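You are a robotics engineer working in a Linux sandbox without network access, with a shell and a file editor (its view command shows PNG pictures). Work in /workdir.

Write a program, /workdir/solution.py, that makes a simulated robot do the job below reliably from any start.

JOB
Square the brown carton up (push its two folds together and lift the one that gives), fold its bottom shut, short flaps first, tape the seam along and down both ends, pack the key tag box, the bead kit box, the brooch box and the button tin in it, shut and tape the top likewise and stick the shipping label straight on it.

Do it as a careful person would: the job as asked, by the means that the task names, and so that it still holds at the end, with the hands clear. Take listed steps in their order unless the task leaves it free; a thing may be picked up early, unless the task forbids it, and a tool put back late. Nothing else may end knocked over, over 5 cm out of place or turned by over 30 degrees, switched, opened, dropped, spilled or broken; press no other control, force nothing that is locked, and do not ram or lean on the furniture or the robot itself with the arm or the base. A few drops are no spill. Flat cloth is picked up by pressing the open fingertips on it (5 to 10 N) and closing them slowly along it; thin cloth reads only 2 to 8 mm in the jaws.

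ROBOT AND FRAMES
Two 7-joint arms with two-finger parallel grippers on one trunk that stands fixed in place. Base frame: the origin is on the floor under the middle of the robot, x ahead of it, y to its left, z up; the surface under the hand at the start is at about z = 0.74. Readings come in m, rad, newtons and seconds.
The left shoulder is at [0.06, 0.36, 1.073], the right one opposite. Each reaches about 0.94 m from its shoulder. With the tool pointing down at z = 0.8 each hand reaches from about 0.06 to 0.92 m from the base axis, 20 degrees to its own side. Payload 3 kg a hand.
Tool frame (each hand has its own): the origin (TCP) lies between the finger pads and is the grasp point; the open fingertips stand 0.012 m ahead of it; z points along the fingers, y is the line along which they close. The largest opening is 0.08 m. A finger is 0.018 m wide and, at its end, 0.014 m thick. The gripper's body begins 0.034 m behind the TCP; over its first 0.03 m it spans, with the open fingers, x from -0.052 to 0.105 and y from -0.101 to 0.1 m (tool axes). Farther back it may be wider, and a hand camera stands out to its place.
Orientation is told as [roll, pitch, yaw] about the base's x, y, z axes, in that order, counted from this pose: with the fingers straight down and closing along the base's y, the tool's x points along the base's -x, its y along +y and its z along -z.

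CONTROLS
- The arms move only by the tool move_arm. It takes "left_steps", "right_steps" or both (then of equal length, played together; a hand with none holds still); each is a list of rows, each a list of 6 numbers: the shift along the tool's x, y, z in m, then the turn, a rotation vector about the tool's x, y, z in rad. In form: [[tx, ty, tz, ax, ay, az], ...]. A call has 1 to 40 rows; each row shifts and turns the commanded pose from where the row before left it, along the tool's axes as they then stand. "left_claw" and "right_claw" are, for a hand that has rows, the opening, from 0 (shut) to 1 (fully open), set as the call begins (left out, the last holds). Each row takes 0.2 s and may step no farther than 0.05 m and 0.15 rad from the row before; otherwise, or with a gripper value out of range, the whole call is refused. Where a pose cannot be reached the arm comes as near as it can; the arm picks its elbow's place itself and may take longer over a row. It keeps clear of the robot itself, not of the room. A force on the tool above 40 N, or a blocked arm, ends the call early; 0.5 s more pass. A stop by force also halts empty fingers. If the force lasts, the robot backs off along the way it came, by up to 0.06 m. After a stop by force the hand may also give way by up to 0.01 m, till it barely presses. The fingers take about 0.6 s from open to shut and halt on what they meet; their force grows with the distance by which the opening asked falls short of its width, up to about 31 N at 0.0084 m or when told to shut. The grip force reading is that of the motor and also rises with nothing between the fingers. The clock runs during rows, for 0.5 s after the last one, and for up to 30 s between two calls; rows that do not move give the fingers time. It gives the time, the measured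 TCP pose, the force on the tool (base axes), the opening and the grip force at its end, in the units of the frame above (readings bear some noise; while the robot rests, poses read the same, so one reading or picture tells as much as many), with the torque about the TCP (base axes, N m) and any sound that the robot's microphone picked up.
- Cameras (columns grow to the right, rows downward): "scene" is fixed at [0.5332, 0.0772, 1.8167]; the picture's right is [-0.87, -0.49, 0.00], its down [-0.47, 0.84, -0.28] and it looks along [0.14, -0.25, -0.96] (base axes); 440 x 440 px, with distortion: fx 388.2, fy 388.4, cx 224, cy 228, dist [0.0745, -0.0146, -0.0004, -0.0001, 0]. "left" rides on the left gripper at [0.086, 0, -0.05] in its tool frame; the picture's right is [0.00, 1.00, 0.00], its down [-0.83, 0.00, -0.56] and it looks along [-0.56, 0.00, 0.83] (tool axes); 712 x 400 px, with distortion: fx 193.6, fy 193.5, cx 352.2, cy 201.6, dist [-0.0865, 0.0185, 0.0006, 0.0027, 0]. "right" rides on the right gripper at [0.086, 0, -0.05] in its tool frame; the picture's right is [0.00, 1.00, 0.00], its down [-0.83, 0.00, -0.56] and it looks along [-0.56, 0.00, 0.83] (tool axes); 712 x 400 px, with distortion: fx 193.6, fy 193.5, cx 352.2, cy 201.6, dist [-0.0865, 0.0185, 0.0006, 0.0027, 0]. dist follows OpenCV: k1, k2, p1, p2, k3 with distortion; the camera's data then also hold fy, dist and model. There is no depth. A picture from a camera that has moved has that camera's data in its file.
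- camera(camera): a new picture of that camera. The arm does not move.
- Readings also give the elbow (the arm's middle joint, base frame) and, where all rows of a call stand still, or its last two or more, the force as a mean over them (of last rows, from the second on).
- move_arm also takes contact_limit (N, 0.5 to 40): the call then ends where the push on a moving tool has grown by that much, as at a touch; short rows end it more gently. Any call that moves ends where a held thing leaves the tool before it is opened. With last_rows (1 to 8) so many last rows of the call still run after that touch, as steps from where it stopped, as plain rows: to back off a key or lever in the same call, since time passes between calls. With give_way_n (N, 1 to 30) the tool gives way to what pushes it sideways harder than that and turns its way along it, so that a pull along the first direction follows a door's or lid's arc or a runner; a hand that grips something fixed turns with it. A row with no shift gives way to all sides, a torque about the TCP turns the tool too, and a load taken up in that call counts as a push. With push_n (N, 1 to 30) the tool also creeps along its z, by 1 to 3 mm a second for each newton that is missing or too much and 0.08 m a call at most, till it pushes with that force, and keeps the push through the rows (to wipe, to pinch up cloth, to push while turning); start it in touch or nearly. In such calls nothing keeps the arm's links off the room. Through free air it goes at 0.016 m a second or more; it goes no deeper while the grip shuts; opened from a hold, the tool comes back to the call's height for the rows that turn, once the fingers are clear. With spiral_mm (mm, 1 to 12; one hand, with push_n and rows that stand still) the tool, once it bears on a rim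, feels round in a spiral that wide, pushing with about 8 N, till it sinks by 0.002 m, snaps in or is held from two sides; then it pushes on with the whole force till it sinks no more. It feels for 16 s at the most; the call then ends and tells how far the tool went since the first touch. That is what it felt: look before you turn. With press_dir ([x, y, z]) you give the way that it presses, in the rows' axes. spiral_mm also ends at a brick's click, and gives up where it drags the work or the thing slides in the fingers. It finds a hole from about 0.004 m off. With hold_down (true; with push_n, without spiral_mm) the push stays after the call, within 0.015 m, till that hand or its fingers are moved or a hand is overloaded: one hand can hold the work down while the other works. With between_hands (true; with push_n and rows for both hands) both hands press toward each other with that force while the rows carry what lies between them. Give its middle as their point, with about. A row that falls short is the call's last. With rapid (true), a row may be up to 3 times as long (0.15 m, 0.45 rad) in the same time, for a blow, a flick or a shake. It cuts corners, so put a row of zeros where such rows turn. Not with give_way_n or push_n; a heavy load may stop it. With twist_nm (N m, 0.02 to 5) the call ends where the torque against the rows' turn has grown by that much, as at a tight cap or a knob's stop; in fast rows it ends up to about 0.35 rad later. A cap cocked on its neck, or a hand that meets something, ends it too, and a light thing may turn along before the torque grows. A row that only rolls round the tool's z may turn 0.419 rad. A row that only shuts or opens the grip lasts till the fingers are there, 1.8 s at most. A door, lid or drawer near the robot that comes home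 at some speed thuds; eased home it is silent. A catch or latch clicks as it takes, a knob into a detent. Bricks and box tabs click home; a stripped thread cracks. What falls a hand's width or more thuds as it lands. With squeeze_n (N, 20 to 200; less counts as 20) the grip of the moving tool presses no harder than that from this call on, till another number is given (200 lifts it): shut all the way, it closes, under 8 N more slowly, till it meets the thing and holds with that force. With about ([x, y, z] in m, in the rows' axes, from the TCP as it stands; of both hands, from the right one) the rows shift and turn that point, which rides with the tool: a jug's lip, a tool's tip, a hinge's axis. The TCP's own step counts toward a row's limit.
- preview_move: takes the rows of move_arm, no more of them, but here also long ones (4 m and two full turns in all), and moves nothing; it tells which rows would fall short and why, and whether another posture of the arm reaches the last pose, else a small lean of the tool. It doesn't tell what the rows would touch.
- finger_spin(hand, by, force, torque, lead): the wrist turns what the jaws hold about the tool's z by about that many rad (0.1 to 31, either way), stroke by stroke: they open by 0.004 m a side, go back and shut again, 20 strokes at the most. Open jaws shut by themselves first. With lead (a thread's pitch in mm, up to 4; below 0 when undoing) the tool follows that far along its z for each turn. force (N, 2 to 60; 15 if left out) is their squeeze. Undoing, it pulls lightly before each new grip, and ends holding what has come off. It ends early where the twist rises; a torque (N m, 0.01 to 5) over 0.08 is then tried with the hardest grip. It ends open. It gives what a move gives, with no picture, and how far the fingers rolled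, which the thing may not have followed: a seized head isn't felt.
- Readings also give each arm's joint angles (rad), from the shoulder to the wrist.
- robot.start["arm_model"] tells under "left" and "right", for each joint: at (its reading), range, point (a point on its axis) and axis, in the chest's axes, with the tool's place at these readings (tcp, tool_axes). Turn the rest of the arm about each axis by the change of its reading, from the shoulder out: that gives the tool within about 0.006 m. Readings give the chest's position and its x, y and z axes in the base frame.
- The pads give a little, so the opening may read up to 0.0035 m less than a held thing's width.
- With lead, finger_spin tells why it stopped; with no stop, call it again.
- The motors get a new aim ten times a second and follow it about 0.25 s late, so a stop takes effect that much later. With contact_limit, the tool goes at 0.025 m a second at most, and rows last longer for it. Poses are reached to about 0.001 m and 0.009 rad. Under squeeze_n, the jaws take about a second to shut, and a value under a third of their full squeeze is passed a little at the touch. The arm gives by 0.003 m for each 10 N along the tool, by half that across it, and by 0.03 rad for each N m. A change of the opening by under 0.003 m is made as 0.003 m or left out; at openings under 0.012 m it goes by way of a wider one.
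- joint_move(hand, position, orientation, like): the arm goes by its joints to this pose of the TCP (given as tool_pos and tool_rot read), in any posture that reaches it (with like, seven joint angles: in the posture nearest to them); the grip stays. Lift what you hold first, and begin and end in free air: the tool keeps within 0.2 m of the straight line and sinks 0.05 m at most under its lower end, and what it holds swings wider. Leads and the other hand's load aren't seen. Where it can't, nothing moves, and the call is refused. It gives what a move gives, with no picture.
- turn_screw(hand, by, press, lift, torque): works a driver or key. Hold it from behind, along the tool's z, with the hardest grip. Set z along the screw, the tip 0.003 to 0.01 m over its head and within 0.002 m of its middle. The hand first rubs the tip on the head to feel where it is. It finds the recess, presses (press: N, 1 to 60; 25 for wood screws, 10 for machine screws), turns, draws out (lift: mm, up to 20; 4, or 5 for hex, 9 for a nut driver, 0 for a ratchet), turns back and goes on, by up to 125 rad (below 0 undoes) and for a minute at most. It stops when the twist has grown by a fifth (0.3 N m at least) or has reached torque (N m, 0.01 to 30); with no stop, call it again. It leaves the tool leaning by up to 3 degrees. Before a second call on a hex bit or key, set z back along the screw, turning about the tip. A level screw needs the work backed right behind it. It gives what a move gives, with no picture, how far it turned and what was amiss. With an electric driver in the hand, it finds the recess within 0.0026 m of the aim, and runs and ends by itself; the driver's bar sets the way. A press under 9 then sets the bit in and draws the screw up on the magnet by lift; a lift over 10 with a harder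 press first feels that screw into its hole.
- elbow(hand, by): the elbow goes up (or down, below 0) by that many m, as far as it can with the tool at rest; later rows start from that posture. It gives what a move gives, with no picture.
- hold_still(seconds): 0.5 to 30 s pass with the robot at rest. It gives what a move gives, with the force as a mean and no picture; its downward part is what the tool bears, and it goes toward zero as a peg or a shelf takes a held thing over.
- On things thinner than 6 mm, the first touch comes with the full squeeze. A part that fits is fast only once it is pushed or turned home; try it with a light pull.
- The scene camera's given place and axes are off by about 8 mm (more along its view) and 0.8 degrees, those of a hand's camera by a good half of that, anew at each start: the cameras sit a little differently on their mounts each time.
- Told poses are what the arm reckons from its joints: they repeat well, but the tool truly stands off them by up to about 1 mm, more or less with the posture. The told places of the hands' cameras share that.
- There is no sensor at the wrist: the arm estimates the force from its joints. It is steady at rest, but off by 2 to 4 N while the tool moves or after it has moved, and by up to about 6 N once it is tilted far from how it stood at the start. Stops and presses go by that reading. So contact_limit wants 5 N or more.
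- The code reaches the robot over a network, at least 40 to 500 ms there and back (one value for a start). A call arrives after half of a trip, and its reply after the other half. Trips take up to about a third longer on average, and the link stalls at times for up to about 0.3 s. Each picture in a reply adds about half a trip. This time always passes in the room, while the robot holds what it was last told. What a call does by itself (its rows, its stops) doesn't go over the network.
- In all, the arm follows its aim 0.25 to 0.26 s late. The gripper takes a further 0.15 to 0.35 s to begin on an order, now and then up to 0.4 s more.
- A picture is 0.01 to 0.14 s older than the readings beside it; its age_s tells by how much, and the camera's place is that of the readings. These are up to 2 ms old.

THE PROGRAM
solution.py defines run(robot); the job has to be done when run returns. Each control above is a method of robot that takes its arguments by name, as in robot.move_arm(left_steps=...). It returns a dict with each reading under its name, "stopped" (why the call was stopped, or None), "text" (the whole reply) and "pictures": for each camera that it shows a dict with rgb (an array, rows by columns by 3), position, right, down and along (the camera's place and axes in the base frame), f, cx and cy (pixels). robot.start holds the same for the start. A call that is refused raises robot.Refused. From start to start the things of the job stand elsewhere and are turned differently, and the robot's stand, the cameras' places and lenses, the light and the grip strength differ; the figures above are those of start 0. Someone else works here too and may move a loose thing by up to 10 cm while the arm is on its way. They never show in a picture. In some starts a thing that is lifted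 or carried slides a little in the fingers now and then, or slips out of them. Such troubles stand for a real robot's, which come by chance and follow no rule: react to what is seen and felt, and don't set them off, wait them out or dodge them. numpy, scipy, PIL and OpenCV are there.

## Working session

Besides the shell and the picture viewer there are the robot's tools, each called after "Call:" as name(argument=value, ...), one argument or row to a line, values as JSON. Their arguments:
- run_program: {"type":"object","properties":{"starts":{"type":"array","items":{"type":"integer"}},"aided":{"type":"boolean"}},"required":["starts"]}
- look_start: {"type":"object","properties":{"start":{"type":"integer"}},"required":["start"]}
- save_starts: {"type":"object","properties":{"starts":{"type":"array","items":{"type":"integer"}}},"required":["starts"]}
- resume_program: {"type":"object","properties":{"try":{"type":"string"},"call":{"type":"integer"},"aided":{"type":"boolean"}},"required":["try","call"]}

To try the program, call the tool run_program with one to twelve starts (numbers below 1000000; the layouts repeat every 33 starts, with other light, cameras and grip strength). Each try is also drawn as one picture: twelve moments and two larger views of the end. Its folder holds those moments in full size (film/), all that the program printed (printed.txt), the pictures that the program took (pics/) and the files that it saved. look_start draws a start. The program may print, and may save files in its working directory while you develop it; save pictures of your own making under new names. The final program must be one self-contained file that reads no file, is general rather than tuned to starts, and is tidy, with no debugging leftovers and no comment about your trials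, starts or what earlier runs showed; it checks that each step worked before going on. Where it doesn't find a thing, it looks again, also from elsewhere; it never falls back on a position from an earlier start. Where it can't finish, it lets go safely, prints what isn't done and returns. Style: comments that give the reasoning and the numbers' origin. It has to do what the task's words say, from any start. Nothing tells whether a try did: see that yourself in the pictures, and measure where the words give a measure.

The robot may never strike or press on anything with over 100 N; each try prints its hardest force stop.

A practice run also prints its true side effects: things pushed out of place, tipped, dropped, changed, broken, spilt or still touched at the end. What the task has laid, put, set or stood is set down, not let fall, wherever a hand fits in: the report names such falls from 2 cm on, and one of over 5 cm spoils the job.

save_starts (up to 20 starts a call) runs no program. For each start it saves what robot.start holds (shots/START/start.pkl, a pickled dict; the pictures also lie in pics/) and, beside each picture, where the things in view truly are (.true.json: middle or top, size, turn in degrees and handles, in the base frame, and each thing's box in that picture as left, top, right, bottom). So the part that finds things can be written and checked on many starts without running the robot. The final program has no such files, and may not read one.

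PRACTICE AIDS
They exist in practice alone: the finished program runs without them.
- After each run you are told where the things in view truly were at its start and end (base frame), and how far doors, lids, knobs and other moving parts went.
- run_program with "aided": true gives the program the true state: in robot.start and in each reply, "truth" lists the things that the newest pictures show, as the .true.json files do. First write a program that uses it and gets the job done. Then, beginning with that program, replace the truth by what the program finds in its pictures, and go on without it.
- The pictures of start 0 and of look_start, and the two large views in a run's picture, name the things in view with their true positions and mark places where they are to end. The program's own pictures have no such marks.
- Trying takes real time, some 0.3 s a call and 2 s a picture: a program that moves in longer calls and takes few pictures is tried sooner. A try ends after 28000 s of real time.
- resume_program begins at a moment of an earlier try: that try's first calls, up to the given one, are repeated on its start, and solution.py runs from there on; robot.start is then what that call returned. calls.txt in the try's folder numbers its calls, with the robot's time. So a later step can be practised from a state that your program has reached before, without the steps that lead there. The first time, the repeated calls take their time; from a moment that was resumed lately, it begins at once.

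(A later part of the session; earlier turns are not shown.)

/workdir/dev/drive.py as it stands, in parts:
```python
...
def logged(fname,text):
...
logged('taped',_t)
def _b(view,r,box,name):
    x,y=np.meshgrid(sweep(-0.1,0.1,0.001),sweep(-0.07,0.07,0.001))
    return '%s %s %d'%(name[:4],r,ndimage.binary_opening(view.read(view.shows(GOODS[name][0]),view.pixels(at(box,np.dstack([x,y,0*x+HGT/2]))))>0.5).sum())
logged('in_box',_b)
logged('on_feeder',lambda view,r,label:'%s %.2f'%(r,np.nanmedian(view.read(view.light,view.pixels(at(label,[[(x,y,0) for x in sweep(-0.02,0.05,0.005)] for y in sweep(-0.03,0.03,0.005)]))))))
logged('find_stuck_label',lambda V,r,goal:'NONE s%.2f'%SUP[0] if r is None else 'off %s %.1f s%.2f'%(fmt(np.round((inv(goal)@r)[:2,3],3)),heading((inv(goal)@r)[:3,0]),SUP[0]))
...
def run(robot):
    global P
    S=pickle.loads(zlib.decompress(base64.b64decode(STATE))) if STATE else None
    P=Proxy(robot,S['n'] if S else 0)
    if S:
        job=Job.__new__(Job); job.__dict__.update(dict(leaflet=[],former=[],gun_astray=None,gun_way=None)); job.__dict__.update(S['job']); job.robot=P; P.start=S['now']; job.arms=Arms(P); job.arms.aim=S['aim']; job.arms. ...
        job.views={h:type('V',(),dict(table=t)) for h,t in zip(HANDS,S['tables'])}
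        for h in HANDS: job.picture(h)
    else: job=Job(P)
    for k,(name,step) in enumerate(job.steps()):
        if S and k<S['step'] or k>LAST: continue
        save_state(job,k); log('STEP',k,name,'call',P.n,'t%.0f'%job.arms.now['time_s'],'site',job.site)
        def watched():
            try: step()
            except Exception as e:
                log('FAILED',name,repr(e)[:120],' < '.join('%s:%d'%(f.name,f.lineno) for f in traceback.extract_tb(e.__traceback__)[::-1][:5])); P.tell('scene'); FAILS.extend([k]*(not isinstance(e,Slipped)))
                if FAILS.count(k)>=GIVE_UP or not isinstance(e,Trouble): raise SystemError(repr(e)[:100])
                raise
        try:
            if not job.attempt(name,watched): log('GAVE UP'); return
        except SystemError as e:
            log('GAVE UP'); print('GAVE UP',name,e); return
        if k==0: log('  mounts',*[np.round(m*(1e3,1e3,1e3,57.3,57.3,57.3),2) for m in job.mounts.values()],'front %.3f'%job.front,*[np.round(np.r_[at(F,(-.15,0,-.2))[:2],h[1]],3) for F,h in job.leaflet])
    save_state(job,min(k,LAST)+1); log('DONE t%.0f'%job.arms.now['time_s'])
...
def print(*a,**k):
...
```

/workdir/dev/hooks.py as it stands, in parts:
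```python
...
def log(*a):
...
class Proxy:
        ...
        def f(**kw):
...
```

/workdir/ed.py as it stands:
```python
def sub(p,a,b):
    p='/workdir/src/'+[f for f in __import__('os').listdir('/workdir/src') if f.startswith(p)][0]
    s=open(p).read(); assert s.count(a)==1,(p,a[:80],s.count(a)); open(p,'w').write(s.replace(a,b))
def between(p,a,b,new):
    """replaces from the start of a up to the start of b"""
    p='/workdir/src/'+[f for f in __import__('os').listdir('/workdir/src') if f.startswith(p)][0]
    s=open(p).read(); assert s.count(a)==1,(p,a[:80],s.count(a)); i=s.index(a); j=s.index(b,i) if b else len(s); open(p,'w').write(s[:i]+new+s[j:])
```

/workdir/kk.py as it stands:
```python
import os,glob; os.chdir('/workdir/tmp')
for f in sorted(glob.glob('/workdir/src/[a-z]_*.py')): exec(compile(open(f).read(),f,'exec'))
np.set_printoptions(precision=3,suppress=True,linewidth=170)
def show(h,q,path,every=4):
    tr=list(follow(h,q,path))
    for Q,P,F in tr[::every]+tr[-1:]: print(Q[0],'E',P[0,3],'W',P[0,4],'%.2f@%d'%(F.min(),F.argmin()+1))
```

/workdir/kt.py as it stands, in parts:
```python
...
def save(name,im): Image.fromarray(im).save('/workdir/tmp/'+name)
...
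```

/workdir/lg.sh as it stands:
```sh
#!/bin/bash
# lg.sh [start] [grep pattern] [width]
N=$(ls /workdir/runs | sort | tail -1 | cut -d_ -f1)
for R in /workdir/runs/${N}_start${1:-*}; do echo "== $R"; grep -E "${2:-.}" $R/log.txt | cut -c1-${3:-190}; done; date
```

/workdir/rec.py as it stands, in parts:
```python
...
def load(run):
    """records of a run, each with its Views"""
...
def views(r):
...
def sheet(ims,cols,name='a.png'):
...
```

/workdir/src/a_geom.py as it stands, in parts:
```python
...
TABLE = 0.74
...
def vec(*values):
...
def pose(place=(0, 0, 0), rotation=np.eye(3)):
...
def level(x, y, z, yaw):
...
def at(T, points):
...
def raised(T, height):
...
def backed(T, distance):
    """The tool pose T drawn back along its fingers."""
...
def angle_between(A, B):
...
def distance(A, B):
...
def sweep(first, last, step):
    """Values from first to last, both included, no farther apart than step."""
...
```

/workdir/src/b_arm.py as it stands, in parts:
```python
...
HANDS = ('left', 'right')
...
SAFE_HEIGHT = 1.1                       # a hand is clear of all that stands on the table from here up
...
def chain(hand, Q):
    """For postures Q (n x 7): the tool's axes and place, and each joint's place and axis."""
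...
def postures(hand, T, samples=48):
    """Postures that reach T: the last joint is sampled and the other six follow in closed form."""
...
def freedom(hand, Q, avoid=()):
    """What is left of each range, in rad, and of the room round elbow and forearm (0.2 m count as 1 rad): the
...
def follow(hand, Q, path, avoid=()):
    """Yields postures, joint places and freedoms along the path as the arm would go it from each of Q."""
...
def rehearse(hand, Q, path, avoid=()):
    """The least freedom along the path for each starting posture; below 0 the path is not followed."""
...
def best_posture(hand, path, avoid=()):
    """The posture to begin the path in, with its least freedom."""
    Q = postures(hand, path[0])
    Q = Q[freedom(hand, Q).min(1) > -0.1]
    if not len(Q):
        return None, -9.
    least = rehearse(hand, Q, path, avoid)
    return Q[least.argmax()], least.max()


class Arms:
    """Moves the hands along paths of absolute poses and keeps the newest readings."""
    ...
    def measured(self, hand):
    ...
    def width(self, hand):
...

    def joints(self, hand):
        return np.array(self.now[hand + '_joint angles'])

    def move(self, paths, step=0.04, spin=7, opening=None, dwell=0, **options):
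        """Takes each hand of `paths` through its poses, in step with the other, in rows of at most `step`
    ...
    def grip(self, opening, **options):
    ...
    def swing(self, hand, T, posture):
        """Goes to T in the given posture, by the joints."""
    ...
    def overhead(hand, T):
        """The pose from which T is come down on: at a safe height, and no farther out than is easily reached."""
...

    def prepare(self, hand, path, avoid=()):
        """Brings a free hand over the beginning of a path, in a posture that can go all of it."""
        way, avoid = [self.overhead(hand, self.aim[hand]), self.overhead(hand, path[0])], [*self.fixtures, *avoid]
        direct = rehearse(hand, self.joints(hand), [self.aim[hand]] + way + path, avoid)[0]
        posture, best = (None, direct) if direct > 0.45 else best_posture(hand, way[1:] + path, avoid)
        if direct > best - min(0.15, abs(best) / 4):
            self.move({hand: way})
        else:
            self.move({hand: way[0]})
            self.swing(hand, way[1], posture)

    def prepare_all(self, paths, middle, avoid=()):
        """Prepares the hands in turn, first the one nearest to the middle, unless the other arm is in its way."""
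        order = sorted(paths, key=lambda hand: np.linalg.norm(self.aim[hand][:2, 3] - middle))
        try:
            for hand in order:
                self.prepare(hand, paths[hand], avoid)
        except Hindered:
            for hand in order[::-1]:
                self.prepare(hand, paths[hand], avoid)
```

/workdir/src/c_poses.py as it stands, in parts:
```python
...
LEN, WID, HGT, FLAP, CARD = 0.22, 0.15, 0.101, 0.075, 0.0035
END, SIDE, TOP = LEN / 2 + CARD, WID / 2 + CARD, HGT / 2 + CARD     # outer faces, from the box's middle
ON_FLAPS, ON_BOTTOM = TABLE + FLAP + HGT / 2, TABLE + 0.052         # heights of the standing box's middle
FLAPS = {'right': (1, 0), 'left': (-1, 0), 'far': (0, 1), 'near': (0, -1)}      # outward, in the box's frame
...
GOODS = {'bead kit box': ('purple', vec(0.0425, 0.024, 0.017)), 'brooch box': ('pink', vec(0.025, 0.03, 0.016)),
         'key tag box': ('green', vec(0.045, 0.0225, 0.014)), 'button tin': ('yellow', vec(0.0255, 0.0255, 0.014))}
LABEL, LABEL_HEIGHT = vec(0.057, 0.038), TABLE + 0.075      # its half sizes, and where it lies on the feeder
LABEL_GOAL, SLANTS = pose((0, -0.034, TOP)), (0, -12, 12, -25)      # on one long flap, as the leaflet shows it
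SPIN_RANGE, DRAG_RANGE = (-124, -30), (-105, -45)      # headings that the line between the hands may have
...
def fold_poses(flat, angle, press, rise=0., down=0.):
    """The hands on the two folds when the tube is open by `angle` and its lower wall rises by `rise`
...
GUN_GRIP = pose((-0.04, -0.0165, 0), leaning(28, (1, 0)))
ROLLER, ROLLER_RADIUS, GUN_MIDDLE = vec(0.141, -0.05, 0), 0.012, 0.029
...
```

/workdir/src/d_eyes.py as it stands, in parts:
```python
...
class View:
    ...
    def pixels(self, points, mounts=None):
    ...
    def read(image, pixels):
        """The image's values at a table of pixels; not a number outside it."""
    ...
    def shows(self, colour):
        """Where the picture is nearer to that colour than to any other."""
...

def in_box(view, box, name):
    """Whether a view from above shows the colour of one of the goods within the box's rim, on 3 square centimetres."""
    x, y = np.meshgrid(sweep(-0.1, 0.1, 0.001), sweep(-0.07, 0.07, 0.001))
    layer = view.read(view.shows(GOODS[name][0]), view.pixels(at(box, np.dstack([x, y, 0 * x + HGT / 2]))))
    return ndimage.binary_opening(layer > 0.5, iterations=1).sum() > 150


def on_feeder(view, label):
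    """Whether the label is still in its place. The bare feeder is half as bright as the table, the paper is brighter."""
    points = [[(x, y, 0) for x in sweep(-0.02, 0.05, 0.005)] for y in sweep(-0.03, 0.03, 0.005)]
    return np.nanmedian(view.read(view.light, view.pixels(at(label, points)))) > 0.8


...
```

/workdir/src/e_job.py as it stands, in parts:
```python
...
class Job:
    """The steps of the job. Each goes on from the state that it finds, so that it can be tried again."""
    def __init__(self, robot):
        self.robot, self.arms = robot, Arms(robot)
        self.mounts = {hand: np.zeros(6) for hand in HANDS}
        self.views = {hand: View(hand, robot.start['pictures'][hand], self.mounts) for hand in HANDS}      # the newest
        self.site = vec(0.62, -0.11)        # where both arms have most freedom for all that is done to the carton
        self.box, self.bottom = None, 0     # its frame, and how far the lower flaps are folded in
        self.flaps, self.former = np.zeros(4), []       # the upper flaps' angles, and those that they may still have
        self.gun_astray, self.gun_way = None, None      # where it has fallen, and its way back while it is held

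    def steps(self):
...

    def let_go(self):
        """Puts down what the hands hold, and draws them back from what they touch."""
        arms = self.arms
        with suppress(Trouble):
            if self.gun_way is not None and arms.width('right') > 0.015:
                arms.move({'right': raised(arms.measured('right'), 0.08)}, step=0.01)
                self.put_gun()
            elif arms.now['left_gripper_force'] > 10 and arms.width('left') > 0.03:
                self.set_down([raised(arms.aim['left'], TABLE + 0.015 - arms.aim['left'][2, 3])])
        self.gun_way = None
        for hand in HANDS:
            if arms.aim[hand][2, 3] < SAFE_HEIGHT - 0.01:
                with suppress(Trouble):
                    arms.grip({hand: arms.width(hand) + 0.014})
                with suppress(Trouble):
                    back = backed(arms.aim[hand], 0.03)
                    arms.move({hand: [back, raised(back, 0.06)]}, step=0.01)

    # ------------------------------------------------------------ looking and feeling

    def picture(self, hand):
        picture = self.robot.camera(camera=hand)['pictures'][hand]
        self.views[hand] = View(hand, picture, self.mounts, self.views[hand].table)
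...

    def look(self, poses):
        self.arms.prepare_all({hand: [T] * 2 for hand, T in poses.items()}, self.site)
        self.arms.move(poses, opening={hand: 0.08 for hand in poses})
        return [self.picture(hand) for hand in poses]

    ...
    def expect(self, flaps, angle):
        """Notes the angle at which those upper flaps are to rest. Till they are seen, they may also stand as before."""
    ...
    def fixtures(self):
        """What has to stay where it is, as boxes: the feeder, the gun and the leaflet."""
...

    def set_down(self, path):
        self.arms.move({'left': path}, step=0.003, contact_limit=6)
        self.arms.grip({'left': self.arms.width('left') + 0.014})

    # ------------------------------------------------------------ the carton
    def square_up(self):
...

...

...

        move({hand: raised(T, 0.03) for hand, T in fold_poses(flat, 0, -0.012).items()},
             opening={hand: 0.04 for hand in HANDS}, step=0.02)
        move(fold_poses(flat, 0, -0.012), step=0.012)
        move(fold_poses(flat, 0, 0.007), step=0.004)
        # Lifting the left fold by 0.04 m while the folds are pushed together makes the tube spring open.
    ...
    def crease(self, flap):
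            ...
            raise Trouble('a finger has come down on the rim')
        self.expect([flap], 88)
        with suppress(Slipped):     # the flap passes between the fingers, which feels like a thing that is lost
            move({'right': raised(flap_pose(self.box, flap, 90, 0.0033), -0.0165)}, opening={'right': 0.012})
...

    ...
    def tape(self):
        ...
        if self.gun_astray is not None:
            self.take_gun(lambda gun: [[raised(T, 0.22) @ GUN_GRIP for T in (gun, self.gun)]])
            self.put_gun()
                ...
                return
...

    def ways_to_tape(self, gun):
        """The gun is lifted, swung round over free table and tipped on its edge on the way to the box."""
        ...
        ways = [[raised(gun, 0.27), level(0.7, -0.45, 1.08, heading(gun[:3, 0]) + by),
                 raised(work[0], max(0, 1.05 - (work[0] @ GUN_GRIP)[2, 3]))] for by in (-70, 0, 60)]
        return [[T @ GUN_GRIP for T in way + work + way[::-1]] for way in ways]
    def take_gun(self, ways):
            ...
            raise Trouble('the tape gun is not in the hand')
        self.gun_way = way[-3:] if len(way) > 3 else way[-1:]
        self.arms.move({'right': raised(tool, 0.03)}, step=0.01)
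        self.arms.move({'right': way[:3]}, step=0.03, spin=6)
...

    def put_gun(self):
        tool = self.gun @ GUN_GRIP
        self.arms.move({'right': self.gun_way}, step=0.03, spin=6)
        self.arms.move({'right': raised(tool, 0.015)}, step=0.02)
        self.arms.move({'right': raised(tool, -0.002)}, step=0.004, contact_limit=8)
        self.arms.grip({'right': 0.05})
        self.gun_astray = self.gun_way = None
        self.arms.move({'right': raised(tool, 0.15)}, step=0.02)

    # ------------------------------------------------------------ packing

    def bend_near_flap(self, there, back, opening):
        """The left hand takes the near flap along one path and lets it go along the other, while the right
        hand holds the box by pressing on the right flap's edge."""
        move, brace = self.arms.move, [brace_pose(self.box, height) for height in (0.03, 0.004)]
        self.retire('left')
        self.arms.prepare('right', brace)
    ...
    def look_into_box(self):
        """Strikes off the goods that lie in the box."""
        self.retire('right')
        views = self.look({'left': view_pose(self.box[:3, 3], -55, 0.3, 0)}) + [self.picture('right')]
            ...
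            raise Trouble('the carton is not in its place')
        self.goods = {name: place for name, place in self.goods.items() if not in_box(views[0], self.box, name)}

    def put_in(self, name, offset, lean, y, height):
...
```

```bash
cd /workdir && cat > tmp/g1.py <<'E'
exec(open('/workdir/kk.py').read())
import pickle
S=pickle.load(open('/workdir/runs/109_start4/state_05.pkl','rb'))
job=Job.__new__(Job); job.__dict__.update(S['job'])
job.box=level(0.533,-0.096,ON_FLAPS,-52.4); gun=level(0.596,-0.573,TABLE+GUN_MIDDLE,11.1); tool=gun@GUN_GRIP
fx=job.fixtures()
for way in job.ways_to_tape(gun):
    path=[Arms.overhead('right',raised(tool,0.17)),raised(tool,0.17),tool]+way+[tool]
    q,e=best_posture('right',path,fx); print(q,round(e,2), rehearse('right',vec(0.9,-0.7,-1.3,2.29,-0.6,0.71,-3.4),path,fx))
way=job.ways_to_tape(gun)[0]
path=[Arms.overhead('right',raised(tool,0.17)),raised(tool,0.17),tool]+way+[tool]
show('right',vec(0.9,-0.7,-1.3,2.29,-0.6,0.71,-3.4),path,12)
E
python3 tmp/g1.py
```

```text
[ 1.042 -1.057 -1.305  2.244 -1.002  0.954 -3.161] 0.2 [-3.558]
[ 2.417  0.165 -2.919  2.295  0.55   0.693  2.077] -0.39 [-2.555]
[ 1.184  0.676 -1.899  2.224  1.185  1.134  1.712] 0.31 [-2.577]
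[ 0.904 -0.701 -1.296  2.291 -0.601  0.712 -3.405] E [ 0.007 -0.556  1.329] W [ 0.387 -0.608  1.243] 0.24@7
[ 1.481 -0.634 -2.114  2.382 -0.859  0.165 -3.312] E [ 0.11  -0.587  1.303] W [ 0.386 -0.616  1.025] 0.34@7
[ 1.468 -0.637 -2.1    2.382 -0.866  0.174 -3.307] E [ 0.108 -0.587  1.303] W [ 0.386 -0.616  1.027] 0.34@7
[ 0.976 -0.424 -1.371  2.39  -0.589  0.427 -3.05 ] E [ 0.063 -0.501  1.368] W [ 0.409 -0.553  1.189] 0.60@7
[ 0.895  0.026 -0.981  2.148 -0.522  0.698 -1.974] E [ 0.147 -0.361  1.388] W [ 0.51  -0.395  1.242] 0.83@13
[ 0.672  0.335 -0.853  1.735  0.284  1.2   -1.886] E [ 0.22  -0.312  1.354] W [ 0.6   -0.388  1.286] 0.84@13
[ 0.386  0.476 -0.748  1.567  0.893  1.519 -1.567] E [ 0.265 -0.337  1.326] W [ 0.631 -0.471  1.272] 0.91@12
[ 0.292  0.44  -0.658  1.777  1.459  1.459 -1.224] E [ 0.26  -0.353  1.331] W [ 0.599 -0.502  1.201] 0.90@12
[ 0.269  0.59  -0.549  1.95   1.808  1.406 -1.372] E [ 0.297 -0.339  1.297] W [ 0.58  -0.471  1.058] 0.92@13
[ 0.592  0.013 -0.567  2.225  1.624  0.749 -1.614] E [ 0.145 -0.356  1.388] W [ 0.498 -0.349  1.216] 0.81@4
[ 0.794 -0.256 -0.352  2.384  1.786  0.248 -1.77 ] E [ 0.077 -0.384  1.398] W [ 0.402 -0.212  1.26 ] 0.65@4
[ 0.632  0.023 -0.701  2.137  1.525  0.952 -1.287] E [ 0.148 -0.362  1.388] W [ 0.513 -0.389  1.245] 0.76@13
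[ 0.385  0.491 -0.791  1.726  1.41   1.535 -1.28 ] E [ 0.268 -0.339  1.324] W [ 0.607 -0.503  1.214] 0.91@12
[ 0.514  0.517 -0.899  1.557  0.867  1.538 -1.661] E [ 0.267 -0.318  1.322] W [ 0.632 -0.455  1.281] 0.91@12
[ 0.89   0.374 -1.076  1.793  0.278  1.135 -1.985] E [ 0.212 -0.288  1.353] W [ 0.589 -0.371  1.281] 0.79@8
[ 1.309 -0.159 -1.416  2.203 -0.737  0.676 -2.001] E [ 0.122 -0.428  1.386] W [ 0.489 -0.434  1.248] -3.56@13
[ 1.056 -0.802 -1.447  2.339 -0.976  0.653 -3.002] E [ 0.023 -0.592  1.3  ] W [ 0.398 -0.6    1.185] 0.65@7
[ 1.396 -0.927 -2.061  2.287 -1.385  0.339 -2.988] E [ 0.083 -0.644  1.232] W [ 0.391 -0.643  0.988] 0.66@7
[ 1.547 -1.042 -2.261  2.17  -1.626  0.26  -2.831] E [ 0.117 -0.661  1.187] W [ 0.397 -0.656  0.912] 0.55@11
```

```bash
cd /workdir && cat >> tmp/g1.py <<'E'
def sig(hand,Q):
    R,p,places,d=chain(hand,Q); J=np.concatenate([np.cross(d,p[:,None]-places),0.3*d],2); return np.linalg.svd(J,compute_uv=False)[:,-1]
print()
for way in job.ways_to_tape(gun)[::2]:
    path=[Arms.overhead('right',raised(tool,0.17)),raised(tool,0.17),tool]+way+[tool]
    Q=postures('right',path[0],96); Q=Q[freedom('right',Q).min(1)>-0.1]
    tr=list(follow('right',Q,path,fx)); least=np.min([f.min(1) for _,_,f in tr],0); which=np.min([f for _,_,f in tr],0).argmin(1); s=np.min([sig('right',q) for q,_,_ in tr],0)
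    for q,l,w,x in zip(Q,least,which,s):
        if l>-0.05 or abs(q[6]+3.3)<0.3 and q[1]<0: print(q,'%.2f@%d %.3f'%(l,w+1,x))
    print()
E
python3 tmp/g1.py | sed -n '23,$p'
```

```text
[-2.271  0.637  1.863  2.299 -0.508  0.68  -3.467] -0.04@1 0.039
[-2.103  1.046  1.835  2.246 -0.992  0.945 -3.166] 0.02@17 0.034
[-2.057  1.184  1.856  2.232 -1.112  1.057 -3.106] 0.22@6 0.082
[-1.989  1.378  1.901  2.217 -1.261  1.223 -3.045] 0.09@2 0.064
[ 0.8   -0.528 -1.23   2.312 -0.334  0.635 -3.588] -0.01@7 0.055
[ 0.836 -0.58  -1.257  2.306 -0.42   0.655 -3.527] 0.08@7 0.035
[ 0.87  -0.637 -1.279  2.299 -0.508  0.68  -3.467] 0.16@7 0.039
[ 0.903 -0.699 -1.296  2.291 -0.598  0.711 -3.407] -2.25@17 0.018
[ 0.934 -0.768 -1.308  2.281 -0.69   0.751 -3.347] -1.19@7 0.031
[ 0.966 -0.846 -1.314  2.27  -0.785  0.8   -3.286] -1.12@7 0.043
[ 1.    -0.937 -1.315  2.259 -0.885  0.864 -3.226] -1.31@17 0.020
[ 1.038 -1.046 -1.307  2.246 -0.992  0.945 -3.166] 0.02@17 0.034
[ 1.085 -1.184 -1.286  2.232 -1.112  1.057 -3.106] 0.22@6 0.082
[ 1.153 -1.378 -1.24   2.217 -1.261  1.223 -3.045] 0.09@2 0.064

[ 1.191  0.664 -1.901  2.225  1.176  1.124  1.715] 0.36@7 0.047
[ 1.299  0.509 -1.941  2.239  1.046  0.992  1.776] 0.30@7 0.040
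[ 1.774  0.238 -2.311  2.276  0.734  0.772  1.956] 0.12@7 0.059
[ 0.8   -0.528 -1.23   2.312 -0.334  0.635 -3.588] -2.64@7 0.055
[ 0.836 -0.58  -1.257  2.306 -0.42   0.655 -3.527] -2.62@7 0.064
[ 0.87  -0.637 -1.279  2.299 -0.508  0.68  -3.467] -2.60@7 0.048
[ 0.903 -0.699 -1.296  2.291 -0.598  0.711 -3.407] -2.58@7 0.032
[ 0.934 -0.768 -1.308  2.281 -0.69   0.751 -3.347] -2.56@7 0.031
[ 0.966 -0.846 -1.314  2.27  -0.785  0.8   -3.286] -2.55@7 0.043
[ 1.    -0.937 -1.315  2.259 -0.885  0.864 -3.226] -2.53@7 0.063
[ 1.038 -1.046 -1.307  2.246 -0.992  0.945 -3.166] -2.51@7 0.081
[ 1.085 -1.184 -1.286  2.232 -1.112  1.057 -3.106] -2.50@7 0.101
[ 1.153 -1.378 -1.24   2.217 -1.261  1.223 -3.045] -2.47@7 0.123
[-1.95  -0.664  1.241  2.225  1.176  1.124  1.715] 0.15@1 0.047
[-1.842 -0.509  1.201  2.239  1.046  0.992  1.776] 0.04@1 0.040
[-1.368 -0.238  0.831  2.276  0.734  0.772  1.956] 0.12@7 0.059
[-0.725 -0.165  0.222  2.295  0.55   0.693  2.077] -0.00@7 0.032
```

```bash
cd /workdir && python3 - <<'E'
exec(open('/workdir/ed.py').read())
sub('b',"""    least = rehearse(hand, Q, path, avoid)
    return Q[least.argmax()], least.max()
""","""    least = rehearse(hand, Q, path, avoid)
    # The arm won't keep to the rehearsal exactly, so the postures nearby must not do much worse.
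    least = np.minimum(least, np.where(np.abs(Q[:, None] - Q).max(2) < 0.3, least + 0.4, 9).min(1))
    return Q[least.argmax()], least.max()
""")
sub('b',"""    def joints(self, hand):
        return np.array(self.now[hand + '_joint angles'])
""","""    def holds(self, hand):
        return self.now[hand + '_gripper_force'] > 10 and self.width(hand) > 0.015

    def joints(self, hand):
        return np.array(self.now[hand + '_joint angles'])
""")
between('b','    def prepare(self','    def prepare_all(','''    def ease_now(self, hand, path, avoid=()):
        """The freedom that a path leaves the arm if it is gone from the present posture."""
        return rehearse(hand, self.joints(hand), [self.aim[hand]] + path, [*self.fixtures, *avoid])[0]

    def prepare(self, hand, path, avoid=()):
        """Brings a hand over the beginning of a path, in a posture that can go all of it."""
        way = [self.overhead(hand, self.aim[hand]), self.overhead(hand, path[0])]
        posture, direct = None, self.ease_now(hand, way + path, avoid)
        if direct < 0.45:
            posture, best = best_posture(hand, way[1:] + path, [*self.fixtures, *avoid])
        if posture is None or direct > best - min(0.15, abs(best) / 4):
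            self.move({hand: way})
        else:
            self.move({hand: way[0]})
            self.swing(hand, way[1], posture)

''')
sub('e',"""        self.gun_astray, self.gun_way = None, None      # where it has fallen, and its way back while it is held
""","""        self.gun_astray = None              # where the gun was last taken up, till it is back in its place
""")
between('e','    def let_go(','    # ------------------------------------------------------------ looking','''    def let_go(self):
        """Puts down what the hands hold, and draws them back from what they touch."""
        arms = self.arms
        with suppress(Trouble):
            if arms.holds('right') and self.gun_astray is not None:
                arms.move({'right': raised(arms.measured('right'), 0.08)}, step=0.01)
                self.put_gun()
        for hand in HANDS:
            with suppress(Trouble):
                if arms.holds(hand):
                    self.set_down([raised(arms.aim[hand], TABLE + 0.015 - arms.aim[hand][2, 3])], hand)
            if arms.aim[hand][2, 3] < SAFE_HEIGHT - 0.01:
                with suppress(Trouble):
                    arms.grip({hand: arms.width(hand) + 0.014})
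                with suppress(Trouble):
                    back = backed(arms.aim[hand], 0.03)
                    arms.move({hand: [back, raised(back, 0.06)]}, step=0.01)

''')
sub('e',"""        self.arms.prepare_all({hand: [T] * 2 for hand, T in poses.items()}, self.site)
        self.arms.move(poses, opening={hand: 0.08 for hand in poses})
""","""        with suppress(Hindered):        # a picture from wherever the hand has got to is of use as well
            self.arms.prepare_all({hand: [T] * 2 for hand, T in poses.items()}, self.site)
            self.arms.move(poses, opening={hand: 0.08 for hand in poses})
""")
sub('e',"""    def set_down(self, path):
        self.arms.move({'left': path}, step=0.003, contact_limit=6)
        self.arms.grip({'left': self.arms.width('left') + 0.014})
""","""    def set_down(self, path, hand='left'):
        self.arms.move({hand: path}, step=0.003, contact_limit=6)
        self.arms.grip({hand: self.arms.width(hand) + 0.014})
""")
sub('e',"""        move({hand: raised(T, 0.03) for hand, T in fold_poses(flat, 0, -0.012).items()},
             opening={hand: 0.04 for hand in HANDS}, step=0.02)
        move(fold_poses(flat, 0, -0.012), step=0.012)
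""","""        beside = fold_poses(flat, 0, -0.012)
        move({hand: [raised(T, 0.03), raised(T, 0.004)] for hand, T in beside.items()},
             opening={hand: 0.04 for hand in HANDS}, step=0.012, dwell=1)
        move(beside, step=0.001)        # the fingertips come down to the table itself
""")
sub('e',"""        self.expect([flap], 88)
        with suppress""","""        self.flaps[list(FLAPS).index(flap)] = 88
        with suppress""")
sub('e',"""lambda gun: [[raised(T, 0.22) @ GUN_GRIP for T in (gun, self.gun)]])""","""lambda gun: [[raised(T, 0.1) @ GUN_GRIP for T in (gun, self.gun)]])""")
sub('e',"for by in (-70, 0, 60)]","for by in (-70, -35, 0, 30, 60)]")
sub('e',"""        self.gun_way = way[-3:] if len(way) > 3 else way[-1:]
""","")
between('e','    def put_gun(','    # ------------------------------------------------------------ packing','''    def put_gun(self):
        """Goes back by a way that the arm can follow from its present posture, or else changes that."""
        arms, tool = self.arms, self.gun @ GUN_GRIP
        ways = [way[-3:] for way in self.ways_to_tape(self.gun)]
        if distance(arms.aim['right'], tool) < 0.3:
            ways = [[raised(tool, max(0.1, arms.aim['right'][2, 3] - tool[2, 3]))]]
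        with suppress(Hindered):
            arms.move({'right': max(ways, key=lambda way: arms.ease_now('right', way + [tool]))}, step=0.03, spin=6)
        if angle_between(arms.aim['right'], tool) > 1 or arms.ease_now('right', [tool]) < 0:
            arms.prepare('right', [raised(tool, 0.17), tool])
        arms.move({'right': [raised(tool, 0.1), raised(tool, 0.015)]}, step=0.02)
        self.set_down([raised(tool, -0.002)], 'right')
        self.gun_astray = None
        arms.move({'right': raised(tool, 0.15)}, opening={'right': 0.05}, step=0.02)

''')
E
sed -i 's/,gun_way=None//' dev/drive.py; grep -n "gun_way" src/*.py; cat >> tmp/g2.py <<'E'
exec(open('/workdir/kk.py').read())
import pickle,time,json
# ease of the gun's ways on all layouts, with the neighbour rule
job=Job.__new__(Job)
for s in range(0,33):
    T={}
    for f in glob.glob('/workdir/shots/%d/pics/*.true.json'%s):
        d=json.load(open(f))
        for t in (d if isinstance(d,list) else d.get('things',[])): T[t['name']]=t
    if 'red tape gun' not in T: print(s,'no gun'); continue
    g=T['red tape gun']; gun=level(*g['centre'][:2],TABLE+GUN_MIDDLE,g['yaw']); tool=gun@GUN_GRIP; out='%d %s %d'%(s,np.round(g['centre'][:2],2),g['yaw'])
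    for site,z in (((0.55,-0.1),ON_FLAPS),((0.62,-0.11),ON_BOTTOM)):
        job.box=level(*site,z,-53)
        out+=' | '+' '.join('%5.2f'%best_posture('right',[Arms.overhead('right',raised(tool,0.17)),raised(tool,0.17),tool]+way+[tool])[1] for way in job.ways_to_tape(gun))
    print(out,flush=True)
E
time python3 tmp/g2.py
```

```text
0 no gun
1 [ 0.68 -0.46] 4 |  0.22  0.21 -0.64 -0.62 -0.55 |  0.16  0.05 -0.41  0.00  0.00
2 no gun
3 [ 0.67 -0.44] 17 |  0.17 -0.47 -0.64 -0.22 -0.22 |  0.01 -0.47 -0.40  0.04  0.24
4 [ 0.6  -0.57] 10 |  0.16  0.19 -0.43  0.00  0.01 |  0.17  0.06 -0.38  0.24  0.37
5 [ 0.71 -0.38] 10 |  0.23  0.23 -0.45 -0.65 -0.46 |  0.16  0.14 -0.40 -0.41 -0.19
6 no gun
7 [ 0.69 -0.39] 27 |  0.23 -0.42 -0.02  0.12  0.24 |  0.07 -0.45  0.12  0.24  0.24
8 no gun
9 [ 0.64 -0.47] 16 |  0.06  0.15 -0.99 -0.80 -0.67 |  0.02  0.16 -1.04 -0.79 -0.63
10 no gun
11 no gun
12 no gun
13 no gun
14 no gun
15 no gun
16 [ 0.68 -0.54] 6 |  0.23  0.23 -0.45 -0.81  0.12 |  0.16  0.17 -0.21  0.12  0.12
17 no gun
18 [ 0.64 -0.46] 10 | -0.13  0.23 -1.03 -0.85 -0.71 | -0.11  0.13 -1.09 -0.85 -0.67
19 no gun
20 [ 0.64 -0.51] 10 | -0.14  0.23 -0.72 -0.59 -0.40 |  0.00  0.17 -0.44 -0.05  0.24
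21 no gun
22 [ 0.66 -0.61] 15 |  0.23  0.22 -0.23  0.12  0.37 |  0.17  0.17 -0.03  0.37  0.37
23 no gun
24 [ 0.69 -0.48] 23 |  0.23 -0.48 -0.02  0.24  0.24 |  0.16 -0.41  0.20  0.24  0.37
25 no gun
26 no gun
27 no gun
28 no gun
29 no gun
30 no gun
31 no gun
32 no gun
real	0m14.894s
user	0m14.760s
sys	0m0.080s
```

```bash
cd /workdir && ./mk.sh
```

```text
(no output)
```

Call:
run_program(
  starts=[4,19],
  aided=true,
)

```text
start 4: the program ran to its end; ended at 1513 s after 738 calls; force stops 0; side effects: none; picture: runs/110_start4/film.png
truly, at the start (base frame, m): brown carton middle [0.578, -0.154, 0.742], turned -99.0 degrees; key tag box middle [0.502, 0.026, 0.754], turned -16.0 degrees; brown carton inside top [0.533, -0.147, 0.818], turned -99.0 degrees; bead kit box middle [0.46, 0.125, 0.757], turned -90.0 degrees; brooch box middle [0.652, 0.025, 0.756], turned 80.0 degrees; button tin middle [0.568, 0.123, 0.754], turned 123.0 degrees; shipping label middle [0.746, 0.017, 0.815], turned -105.0 degrees; brown carton back wall middle [0.554, -0.302, 0.751], turned to 178.0 degrees (shut 90.0, open 0.0); brown carton back top flap middle [0.642, -0.316, 0.751], turned to 0.0 degrees (shut 90.0, open 0.0); brown carton back bottom flap middle [0.467, -0.288, 0.751], turned to 0.0 degrees (shut 90.0, open 0.0); brown carton front top flap middle [0.665, -0.168, 0.742], turned to 0.0 degrees (shut 90.0, open 0.0); brown carton left wall middle [0.583, -0.119, 0.748], turned to 2.0 degrees (shut 90.0, open 0.0); brown carton front bottom flap middle [0.49, -0.14, 0.742], turned to 0.0 degrees (shut 90.0, open 0.0); brown carton left top flap middle [0.667, -0.132, 0.748], turned to 0.0 degrees (shut 90.0, open 0.0); label feeder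 middle [0.771, 0.01, 0.777], turned -105.0 degrees; red tape gun middle [0.596, -0.574, 0.769], turned 10.0 degrees
truly, at the end (base frame, m): brown carton middle [0.627, -0.078, 0.792], turned -39.0 degrees; brooch box middle [0.76, 0.2, 0.756], turned 90.0 degrees; button tin middle [0.647, 0.22, 0.754], turned 126.0 degrees; shipping label middle [0.556, -0.162, 0.845], turned -128.0 degrees
truly, parts that move: brown carton back wall turns from 90 (shut) to 0 (open) degrees: 178 at the start, 45 to 178 on the way, 90.5 at the end; brown carton back top flap turns from 90 (shut) to 0 (open) degrees: 0 at the start, -0.8 to 90.3 on the way, 90.2 at the end; brown carton back bottom flap turns from 90 (shut) to 0 (open) degrees: 0 at the start, -1.3 to 90.3 on the way, 90 at the end; brown carton front top flap turns from 90 (shut) to 0 (open) degrees: 0 at the start, -127.1 to 90.4 on the way, 90.1 at the end; brown carton left wall turns from 90 (shut) to 0 (open) degrees: 2 at the start, 2 to 135 on the way, 89.5 at the end; brown carton front bottom flap turns from 90 (shut) to 0 (open) degrees: 0 at the start, 0 to 90.3 on the way, 90 at the end; brown carton left top flap turns from 90 (shut) to 0 (open) degrees: 0 at the start, -0.1 to 145.5 on the way, 89.9 at the end; brown carton left bottom flap turns from 90 (shut) to 0 (open) degrees: 0 at the start, 0 to 147.7 on the way, 89.7 at the end
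Trouble in packing: what was held has left the hand

start 19: the program ran to its end; ended at 1665 s after 711 calls; force stops 0; side effects: none; picture: runs/110_start19/film.png
truly, at the start (base frame, m): brown carton middle [0.616, -0.253, 0.742], turned -77.0 degrees; key tag box middle [0.531, -0.008, 0.754], turned -65.0 degrees; brown carton inside top [0.572, -0.263, 0.818], turned -77.0 degrees; bead kit box middle [0.541, 0.203, 0.757], turned -135.0 degrees; brooch box middle [0.617, 0.103, 0.756], turned -2.0 degrees; button tin middle [0.64, -0.046, 0.754], turned -79.0 degrees; shipping label middle [0.82, -0.062, 0.815], turned -71.0 degrees; brown carton left bottom flap middle [0.525, -0.238, 0.748], turned to 0.0 degrees (shut 90.0, open 0.0); brown carton front bottom flap middle [0.529, -0.273, 0.742], turned to 0.0 degrees (shut 90.0, open 0.0); brown carton back bottom flap middle [0.563, -0.419, 0.751], turned to 0.0 degrees (shut 90.0, open 0.0); brown carton left wall middle [0.608, -0.219, 0.748], turned to 2.0 degrees (shut 90.0, open 0.0); brown carton back wall middle [0.65, -0.399, 0.751], turned to 178.0 degrees (shut 90.0, open 0.0); label feeder middle [0.844, -0.053, 0.777], turned -71.0 degrees; brown carton left top flap middle [0.69, -0.199, 0.748], turned to 0.0 degrees (shut 90.0, open 0.0); brown carton front top flap middle [0.702, -0.233, 0.742], turned to 0.0 degrees (shut 90.0, open 0.0); brown carton back top flap middle [0.736, -0.378, 0.751], turned to 0.0 degrees (shut 90.0, open 0.0)
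truly, at the end (base frame, m): brown carton middle [0.57, -0.133, 0.793], turned -40.0 degrees; brooch box middle [0.779, 0.22, 0.756], turned -90.0 degrees; shipping label middle [0.494, -0.218, 0.845], turned -130.0 degrees
truly, parts that move: brown carton left bottom flap turns from 90 (shut) to 0 (open) degrees: 0 at the start, 0 to 151.2 on the way, 89.7 at the end; brown carton front bottom flap turns from 90 (shut) to 0 (open) degrees: 0 at the start, 0 to 90.3 on the way, 89.9 at the end; brown carton back bottom flap turns from 90 (shut) to 0 (open) degrees: 0 at the start, -0.2 to 90.4 on the way, 89.9 at the end; brown carton left wall turns from 90 (shut) to 0 (open) degrees: 2 at the start, 2 to 135 on the way, 88.9 at the end; brown carton back wall turns from 90 (shut) to 0 (open) degrees: 178 at the start, 45 to 178 on the way, 91.1 at the end; brown carton left top flap turns from 90 (shut) to 0 (open) degrees: 0 at the start, -1 to 151.2 on the way, 90.3 at the end; brown carton front top flap turns from 90 (shut) to 0 (open) degrees: 0 at the start, -125.9 to 90.4 on the way, 90.2 at the end; brown carton back top flap turns from 90 (shut) to 0 (open) degrees: 0 at the start, -1.2 to 90.4 on the way, 90.2 at the end
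```

```bash
cd /workdir && ./lg.sh '*' "STEP|CHECK|FAIL|DONE|REF|INHAND|thud|left the tool|passed its" 150
```

```text
== /workdir/runs/110_start19
STEP 0 looking at the table call 0 t0 site [0.62 -0.11]
STEP 1 making room call 19 t38 site [0.62 -0.11]
STEP 2 squaring the carton up call 82 t176 site [0.6 -0.11]
STEP 3 standing it bottom up call 108 t236 site [0.6 -0.11]
STEP 4 folding the bottom call 123 t279 site [0.6 -0.11]
#133 t304  R [0.622 -0.217 0.912] F[-1.9 0 0] w0.0116 >> stopped in row 1 (right hand): the held thing left the tool; the commanded pose is now the me
#149 t343  R [0.599 -0.001 0.912] F[-0.6 0 0.6] w0.0132 >> stopped in row 1 (right hand): the held thing left the tool; the commanded pose is now the 
STEP 5 taping the bottom call 174 t400 site [0.6 -0.11]
  CHECK#174 taped -1 False share 0.05
  CHECK#174 taped 1 False share 0.00
  INHAND#202 before [1.5 2.7 1] tilt 89 told 90.3
  INHAND#217 after [2.5 1.8 1.2] tilt 89 told 90.0
  CHECK#230 taped -1 False share 0.27
  CHECK#230 taped 1 True share 1.00
  INHAND#287 before [1.9 2.6 0.5] tilt 90 told 90.3
  INHAND#303 after [1.2 0.2 -0.2] tilt 89 told 90.2
  CHECK#316 taped -1 True share 1.00
  CHECK#316 taped 1 True share 1.00
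STEP 6 turning it over call 316 t726 site [0.6 -0.11]
STEP 7 packing call 360 t838 site [0.6 -0.11]
  CHECK#392 in_box bead False 0
  CHECK#392 in_box broo False 0
  CHECK#392 in_box key  False 0
  CHECK#392 in_box butt False 33
  CHECK#408 in_box bead True 910
  CHECK#408 in_box broo True 336
  CHECK#408 in_box key  False 0
  CHECK#408 in_box butt False 16
  CHECK#424 in_box key  True 860
  CHECK#424 in_box butt False 43
  CHECK#440 in_box butt True 811
STEP 8 folding the top call 465 t1079 site [0.6 -0.11]
#475 t1106  R [0.626 -0.224 0.839] F[-2.1 -0.8 0] w0.0116 >> stopped in row 1 (right hand): the held thing left the tool; the commanded pose is now th
STEP 9 taping the top call 515 t1205 site [0.6 -0.11]
  CHECK#515 taped -1 False share 0.00
  CHECK#515 taped 1 False share 0.09
  INHAND#542 before [1.5 2.5 0.7] tilt 89 told 90.3
  INHAND#558 after [2.5 2.3 0.4] tilt 89 told 89.9
  CHECK#571 taped -1 False share 0.45
  CHECK#571 taped 1 True share 1.00
  INHAND#630 before [1.9 3.4 0.7] tilt 89 told 90.1
  INHAND#646 after [2 2 0.3] tilt 89 told 90.0
  CHECK#659 taped -1 True share 1.00
  CHECK#659 taped 1 True share 1.00
STEP 10 labelling call 659 t1538 site [0.6 -0.11]
  CHECK#685 on_feeder False 0.47
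  CHECK#708 find_stuck_label off [-0.006 -0.004] 0.5 s0.72
DONE t1664
== /workdir/runs/110_start4
STEP 0 looking at the table call 0 t0 site [0.62 -0.11]
STEP 1 making room call 19 t32 site [0.62 -0.11]
STEP 2 squaring the carton up call 82 t152 site [0.54 -0.09]
STEP 3 standing it bottom up call 108 t207 site [0.54 -0.09]
STEP 4 folding the bottom call 124 t247 site [0.54 -0.09]
STEP 5 taping the bottom call 176 t356 site [0.54 -0.09]
  CHECK#176 taped -1 False share 0.14
  CHECK#176 taped 1 False share 0.09
  INHAND#205 before [1.4 1.1 0.9] tilt 89 told 89.9
  INHAND#221 after [1.4 0.8 0] tilt 89 told 90.2
  CHECK#236 taped -1 False share 0.27
  CHECK#236 taped 1 True share 1.00
  INHAND#293 before [0.4 1 -0.6] tilt 90 told 90.1
  INHAND#310 after [1.1 1.1 -0.6] tilt 90 told 90.0
  CHECK#324 taped -1 True share 1.00
  CHECK#324 taped 1 True share 1.00
STEP 6 turning it over call 324 t647 site [0.54 -0.09]
STEP 7 packing call 369 t743 site [0.54 -0.09]
  CHECK#403 in_box bead False 0
  CHECK#403 in_box broo False 0
  CHECK#403 in_box key  False 0
  CHECK#403 in_box butt True 174
  CHECK#419 in_box bead True 959
  CHECK#419 in_box broo True 405
  CHECK#419 in_box key  False 0
#426 t858  L [0.461 0.259 0.828] F[0.6 -1.2 0.6] w0.0221 >> stopped in row 4 (left hand): the held thing left the tool; the commanded pose is now the 
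FAILED packing Slipped('what was held has left the hand') arrive:305 < move:290 < pick:1258 < put_in:1603 < pack:1572
  CHECK#441 in_box key  False 0
  CHECK#457 in_box key  True 889
STEP 8 folding the top call 482 t966 site [0.54 -0.09]
STEP 9 taping the top call 536 t1083 site [0.54 -0.09]
  CHECK#536 taped -1 False share 0.00
  CHECK#536 taped 1 False share 0.09
  INHAND#567 before [0.9 1 0.2] tilt 89 told 89.8
  INHAND#584 after [1.6 0.2 0.8] tilt 89 told 89.9
  CHECK#598 taped -1 False share 0.27
  CHECK#598 taped 1 True share 1.00
  INHAND#657 before [0.2 1.1 -0.7] tilt 89 told 89.8
  INHAND#674 after [1.1 1.3 -0.3] tilt 89 told 90.0
  CHECK#688 taped -1 True share 1.00
  CHECK#688 taped 1 True share 1.00
STEP 10 labelling call 688 t1400 site [0.54 -0.09]
  CHECK#714 on_feeder False 0.40
  CHECK#736 find_stuck_label off [-0.004 -0.001] 1.4 s0.70
DONE t1512
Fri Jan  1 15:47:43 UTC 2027
```

```bash
cd /workdir && cat > tmp/t5.py <<'E'
exec(open('/workdir/rec.py').read())
ims=[]
for run in ('110_start19','110_start4'):
    seen=set()
    for r in load(run):
        if r['name']!='in_box' or r['pics'][0][0] in seen: continue
        seen.add(r['pics'][0][0]); v=views(r)[0]; box=r['args'][0]
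        x, y = np.meshgrid(sweep(-0.11, 0.11, 0.0005), sweep(-0.08, 0.08, 0.0005))
        P=v.pixels(at(box, np.dstack([x, y, 0 * x + HGT / 2])))
        rgb=np.array(Image.open(r['files'][0]).convert('RGB'))
        a=np.nan_to_num(v.read(rgb,P)).astype(np.uint8); b=a.copy()//3
        for c,col in (('purple',(120,0,255)),('pink',(255,100,160)),('green',(0,255,0)),('yellow',(255,255,0))): b[v.read(v.shows(c),P)>0.5]=col
        ims.append(np.vstack([a,b]))
sheet(ims,5)
E
python3 tmp/t5.py; python3 -c "
from PIL import Image
i=Image.open('/workdir/tmp/a.png'); i.resize((i.width*2//3,i.height*2//3)).save('/workdir/tmp/a.png')"
```

```text
(no output)
```

View /workdir/tmp/a.png

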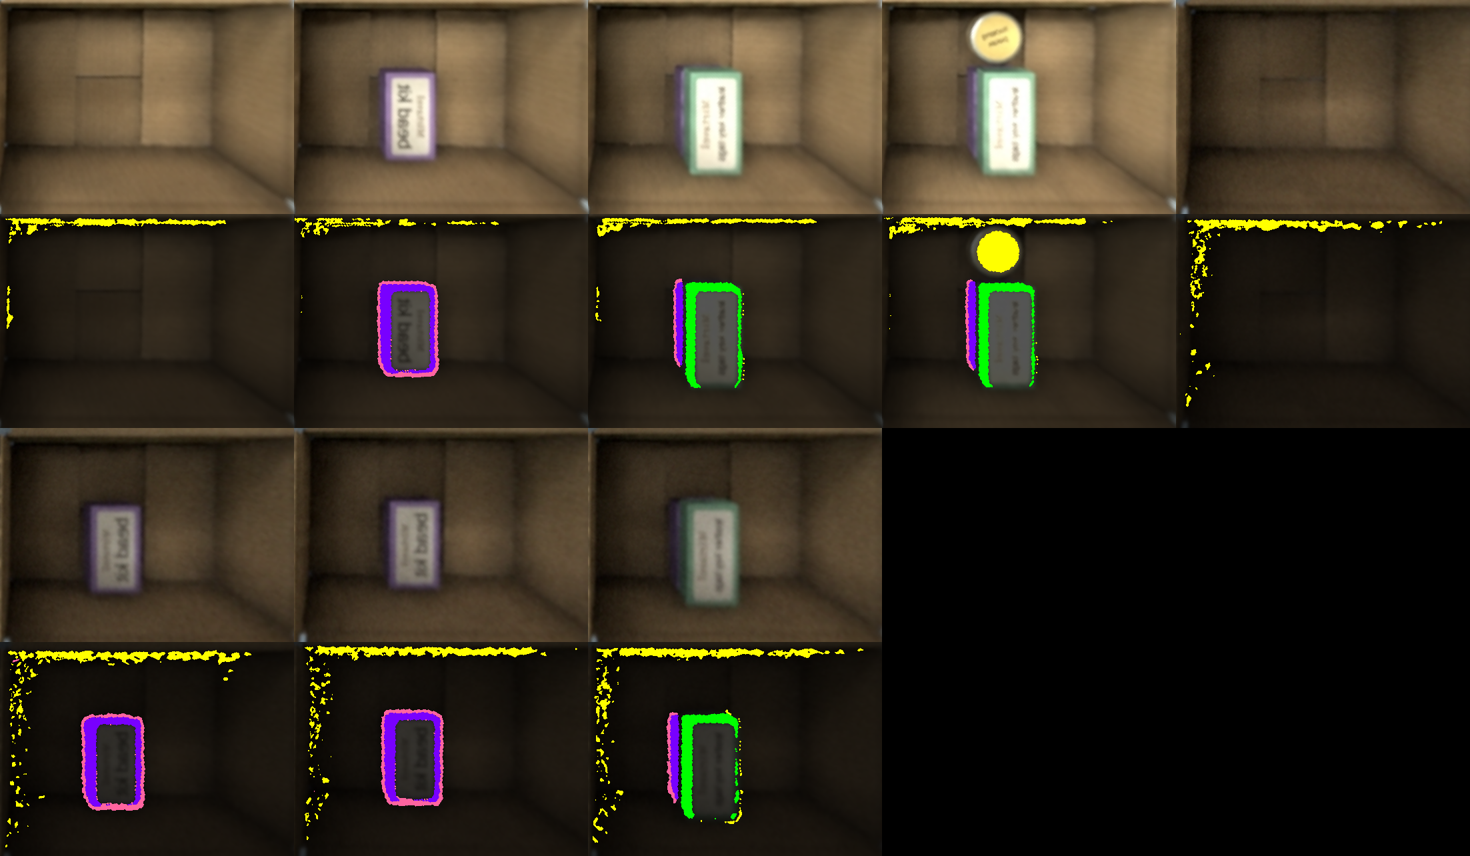

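```bash
cd /workdir && python3 - <<'E'
exec(open('/workdir/ed.py').read())
between('d','def in_box(','def on_feeder(','''def in_box(view, box, name):
    """How many square millimetres of the box's opening show the colour of one of the goods."""
    x, y = np.meshgrid(sweep(-0.085, 0.085, 0.001), sweep(-0.068, 0.068, 0.001))
    layer = view.read(view.shows(GOODS[name][0]), view.pixels(at(box, np.dstack([x, y, 0 * x + HGT / 2]))))
    return ndimage.binary_opening(layer > 0.5).sum()


''')
sub('e','''        """Strikes off the goods that lie in the box."""
''','''        """Strikes off the next of the goods if its colour has come into the box. Each shows 600 square mm or more."""
''')
sub('e',"""        self.goods = {name: place for name, place in self.goods.items() if not in_box(views[0], self.box, name)}
""","""        name, before = next(iter(self.goods)), self.inside
        self.inside = {name: in_box(views[0], self.box, name) for name in self.goods}
        if before and self.inside[name] > before[name] + 250:
            del self.goods[name]
""")
sub('e',"""        self.gun_astray = None              #""","""        self.inside = {}                    # how much the open box showed of each of the goods' colours
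        self.gun_astray = None              #""")
sub('c',"pose((0, -0.034, TOP))","pose((0, -0.033, TOP))")
s=open('dev/drive.py').read()
a=s.index('def _b(view'); b=s.index("logged('on_feeder'")
s=s[:a]+"logged('in_box',lambda view,r,box,name:'%s %d'%(name[:4],r))\n"+s[b:]
s=s.replace("former=[]","former=[],inside={}")
open('dev/drive.py','w').write(s)
E
./mk.sh; cat > lg2.sh <<'E'
#!/bin/bash
# short report of the latest run
N=$(ls /workdir/runs | sort | tail -1 | cut -d_ -f1)
for R in /workdir/runs/${N}_start*; do echo "== $R"; grep -E "FAIL|DONE|GAVE|REF|thud|passed its|stuck_label|on_feeder|NONE|None" $R/log.txt | cut -c1-${1:-170}; grep in_box $R/log.txt | awk '{printf "%s:%s ",$3,$4}'; echo;  grep "CHECK.*taped" $R/log.txt | awk '{printf "%s ",$6}'; echo; grep INHAND $R/log.txt | sed 's/.*\[/[/; s/ told.*//' | tr '\n' ' '; echo; grep -E "^STEP" $R/log.txt | sed 's/.*call //; s/ t.*//' | tr '\n' ' '; echo; done; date
E
chmod +x lg2.sh
```

```text
(no output)
```

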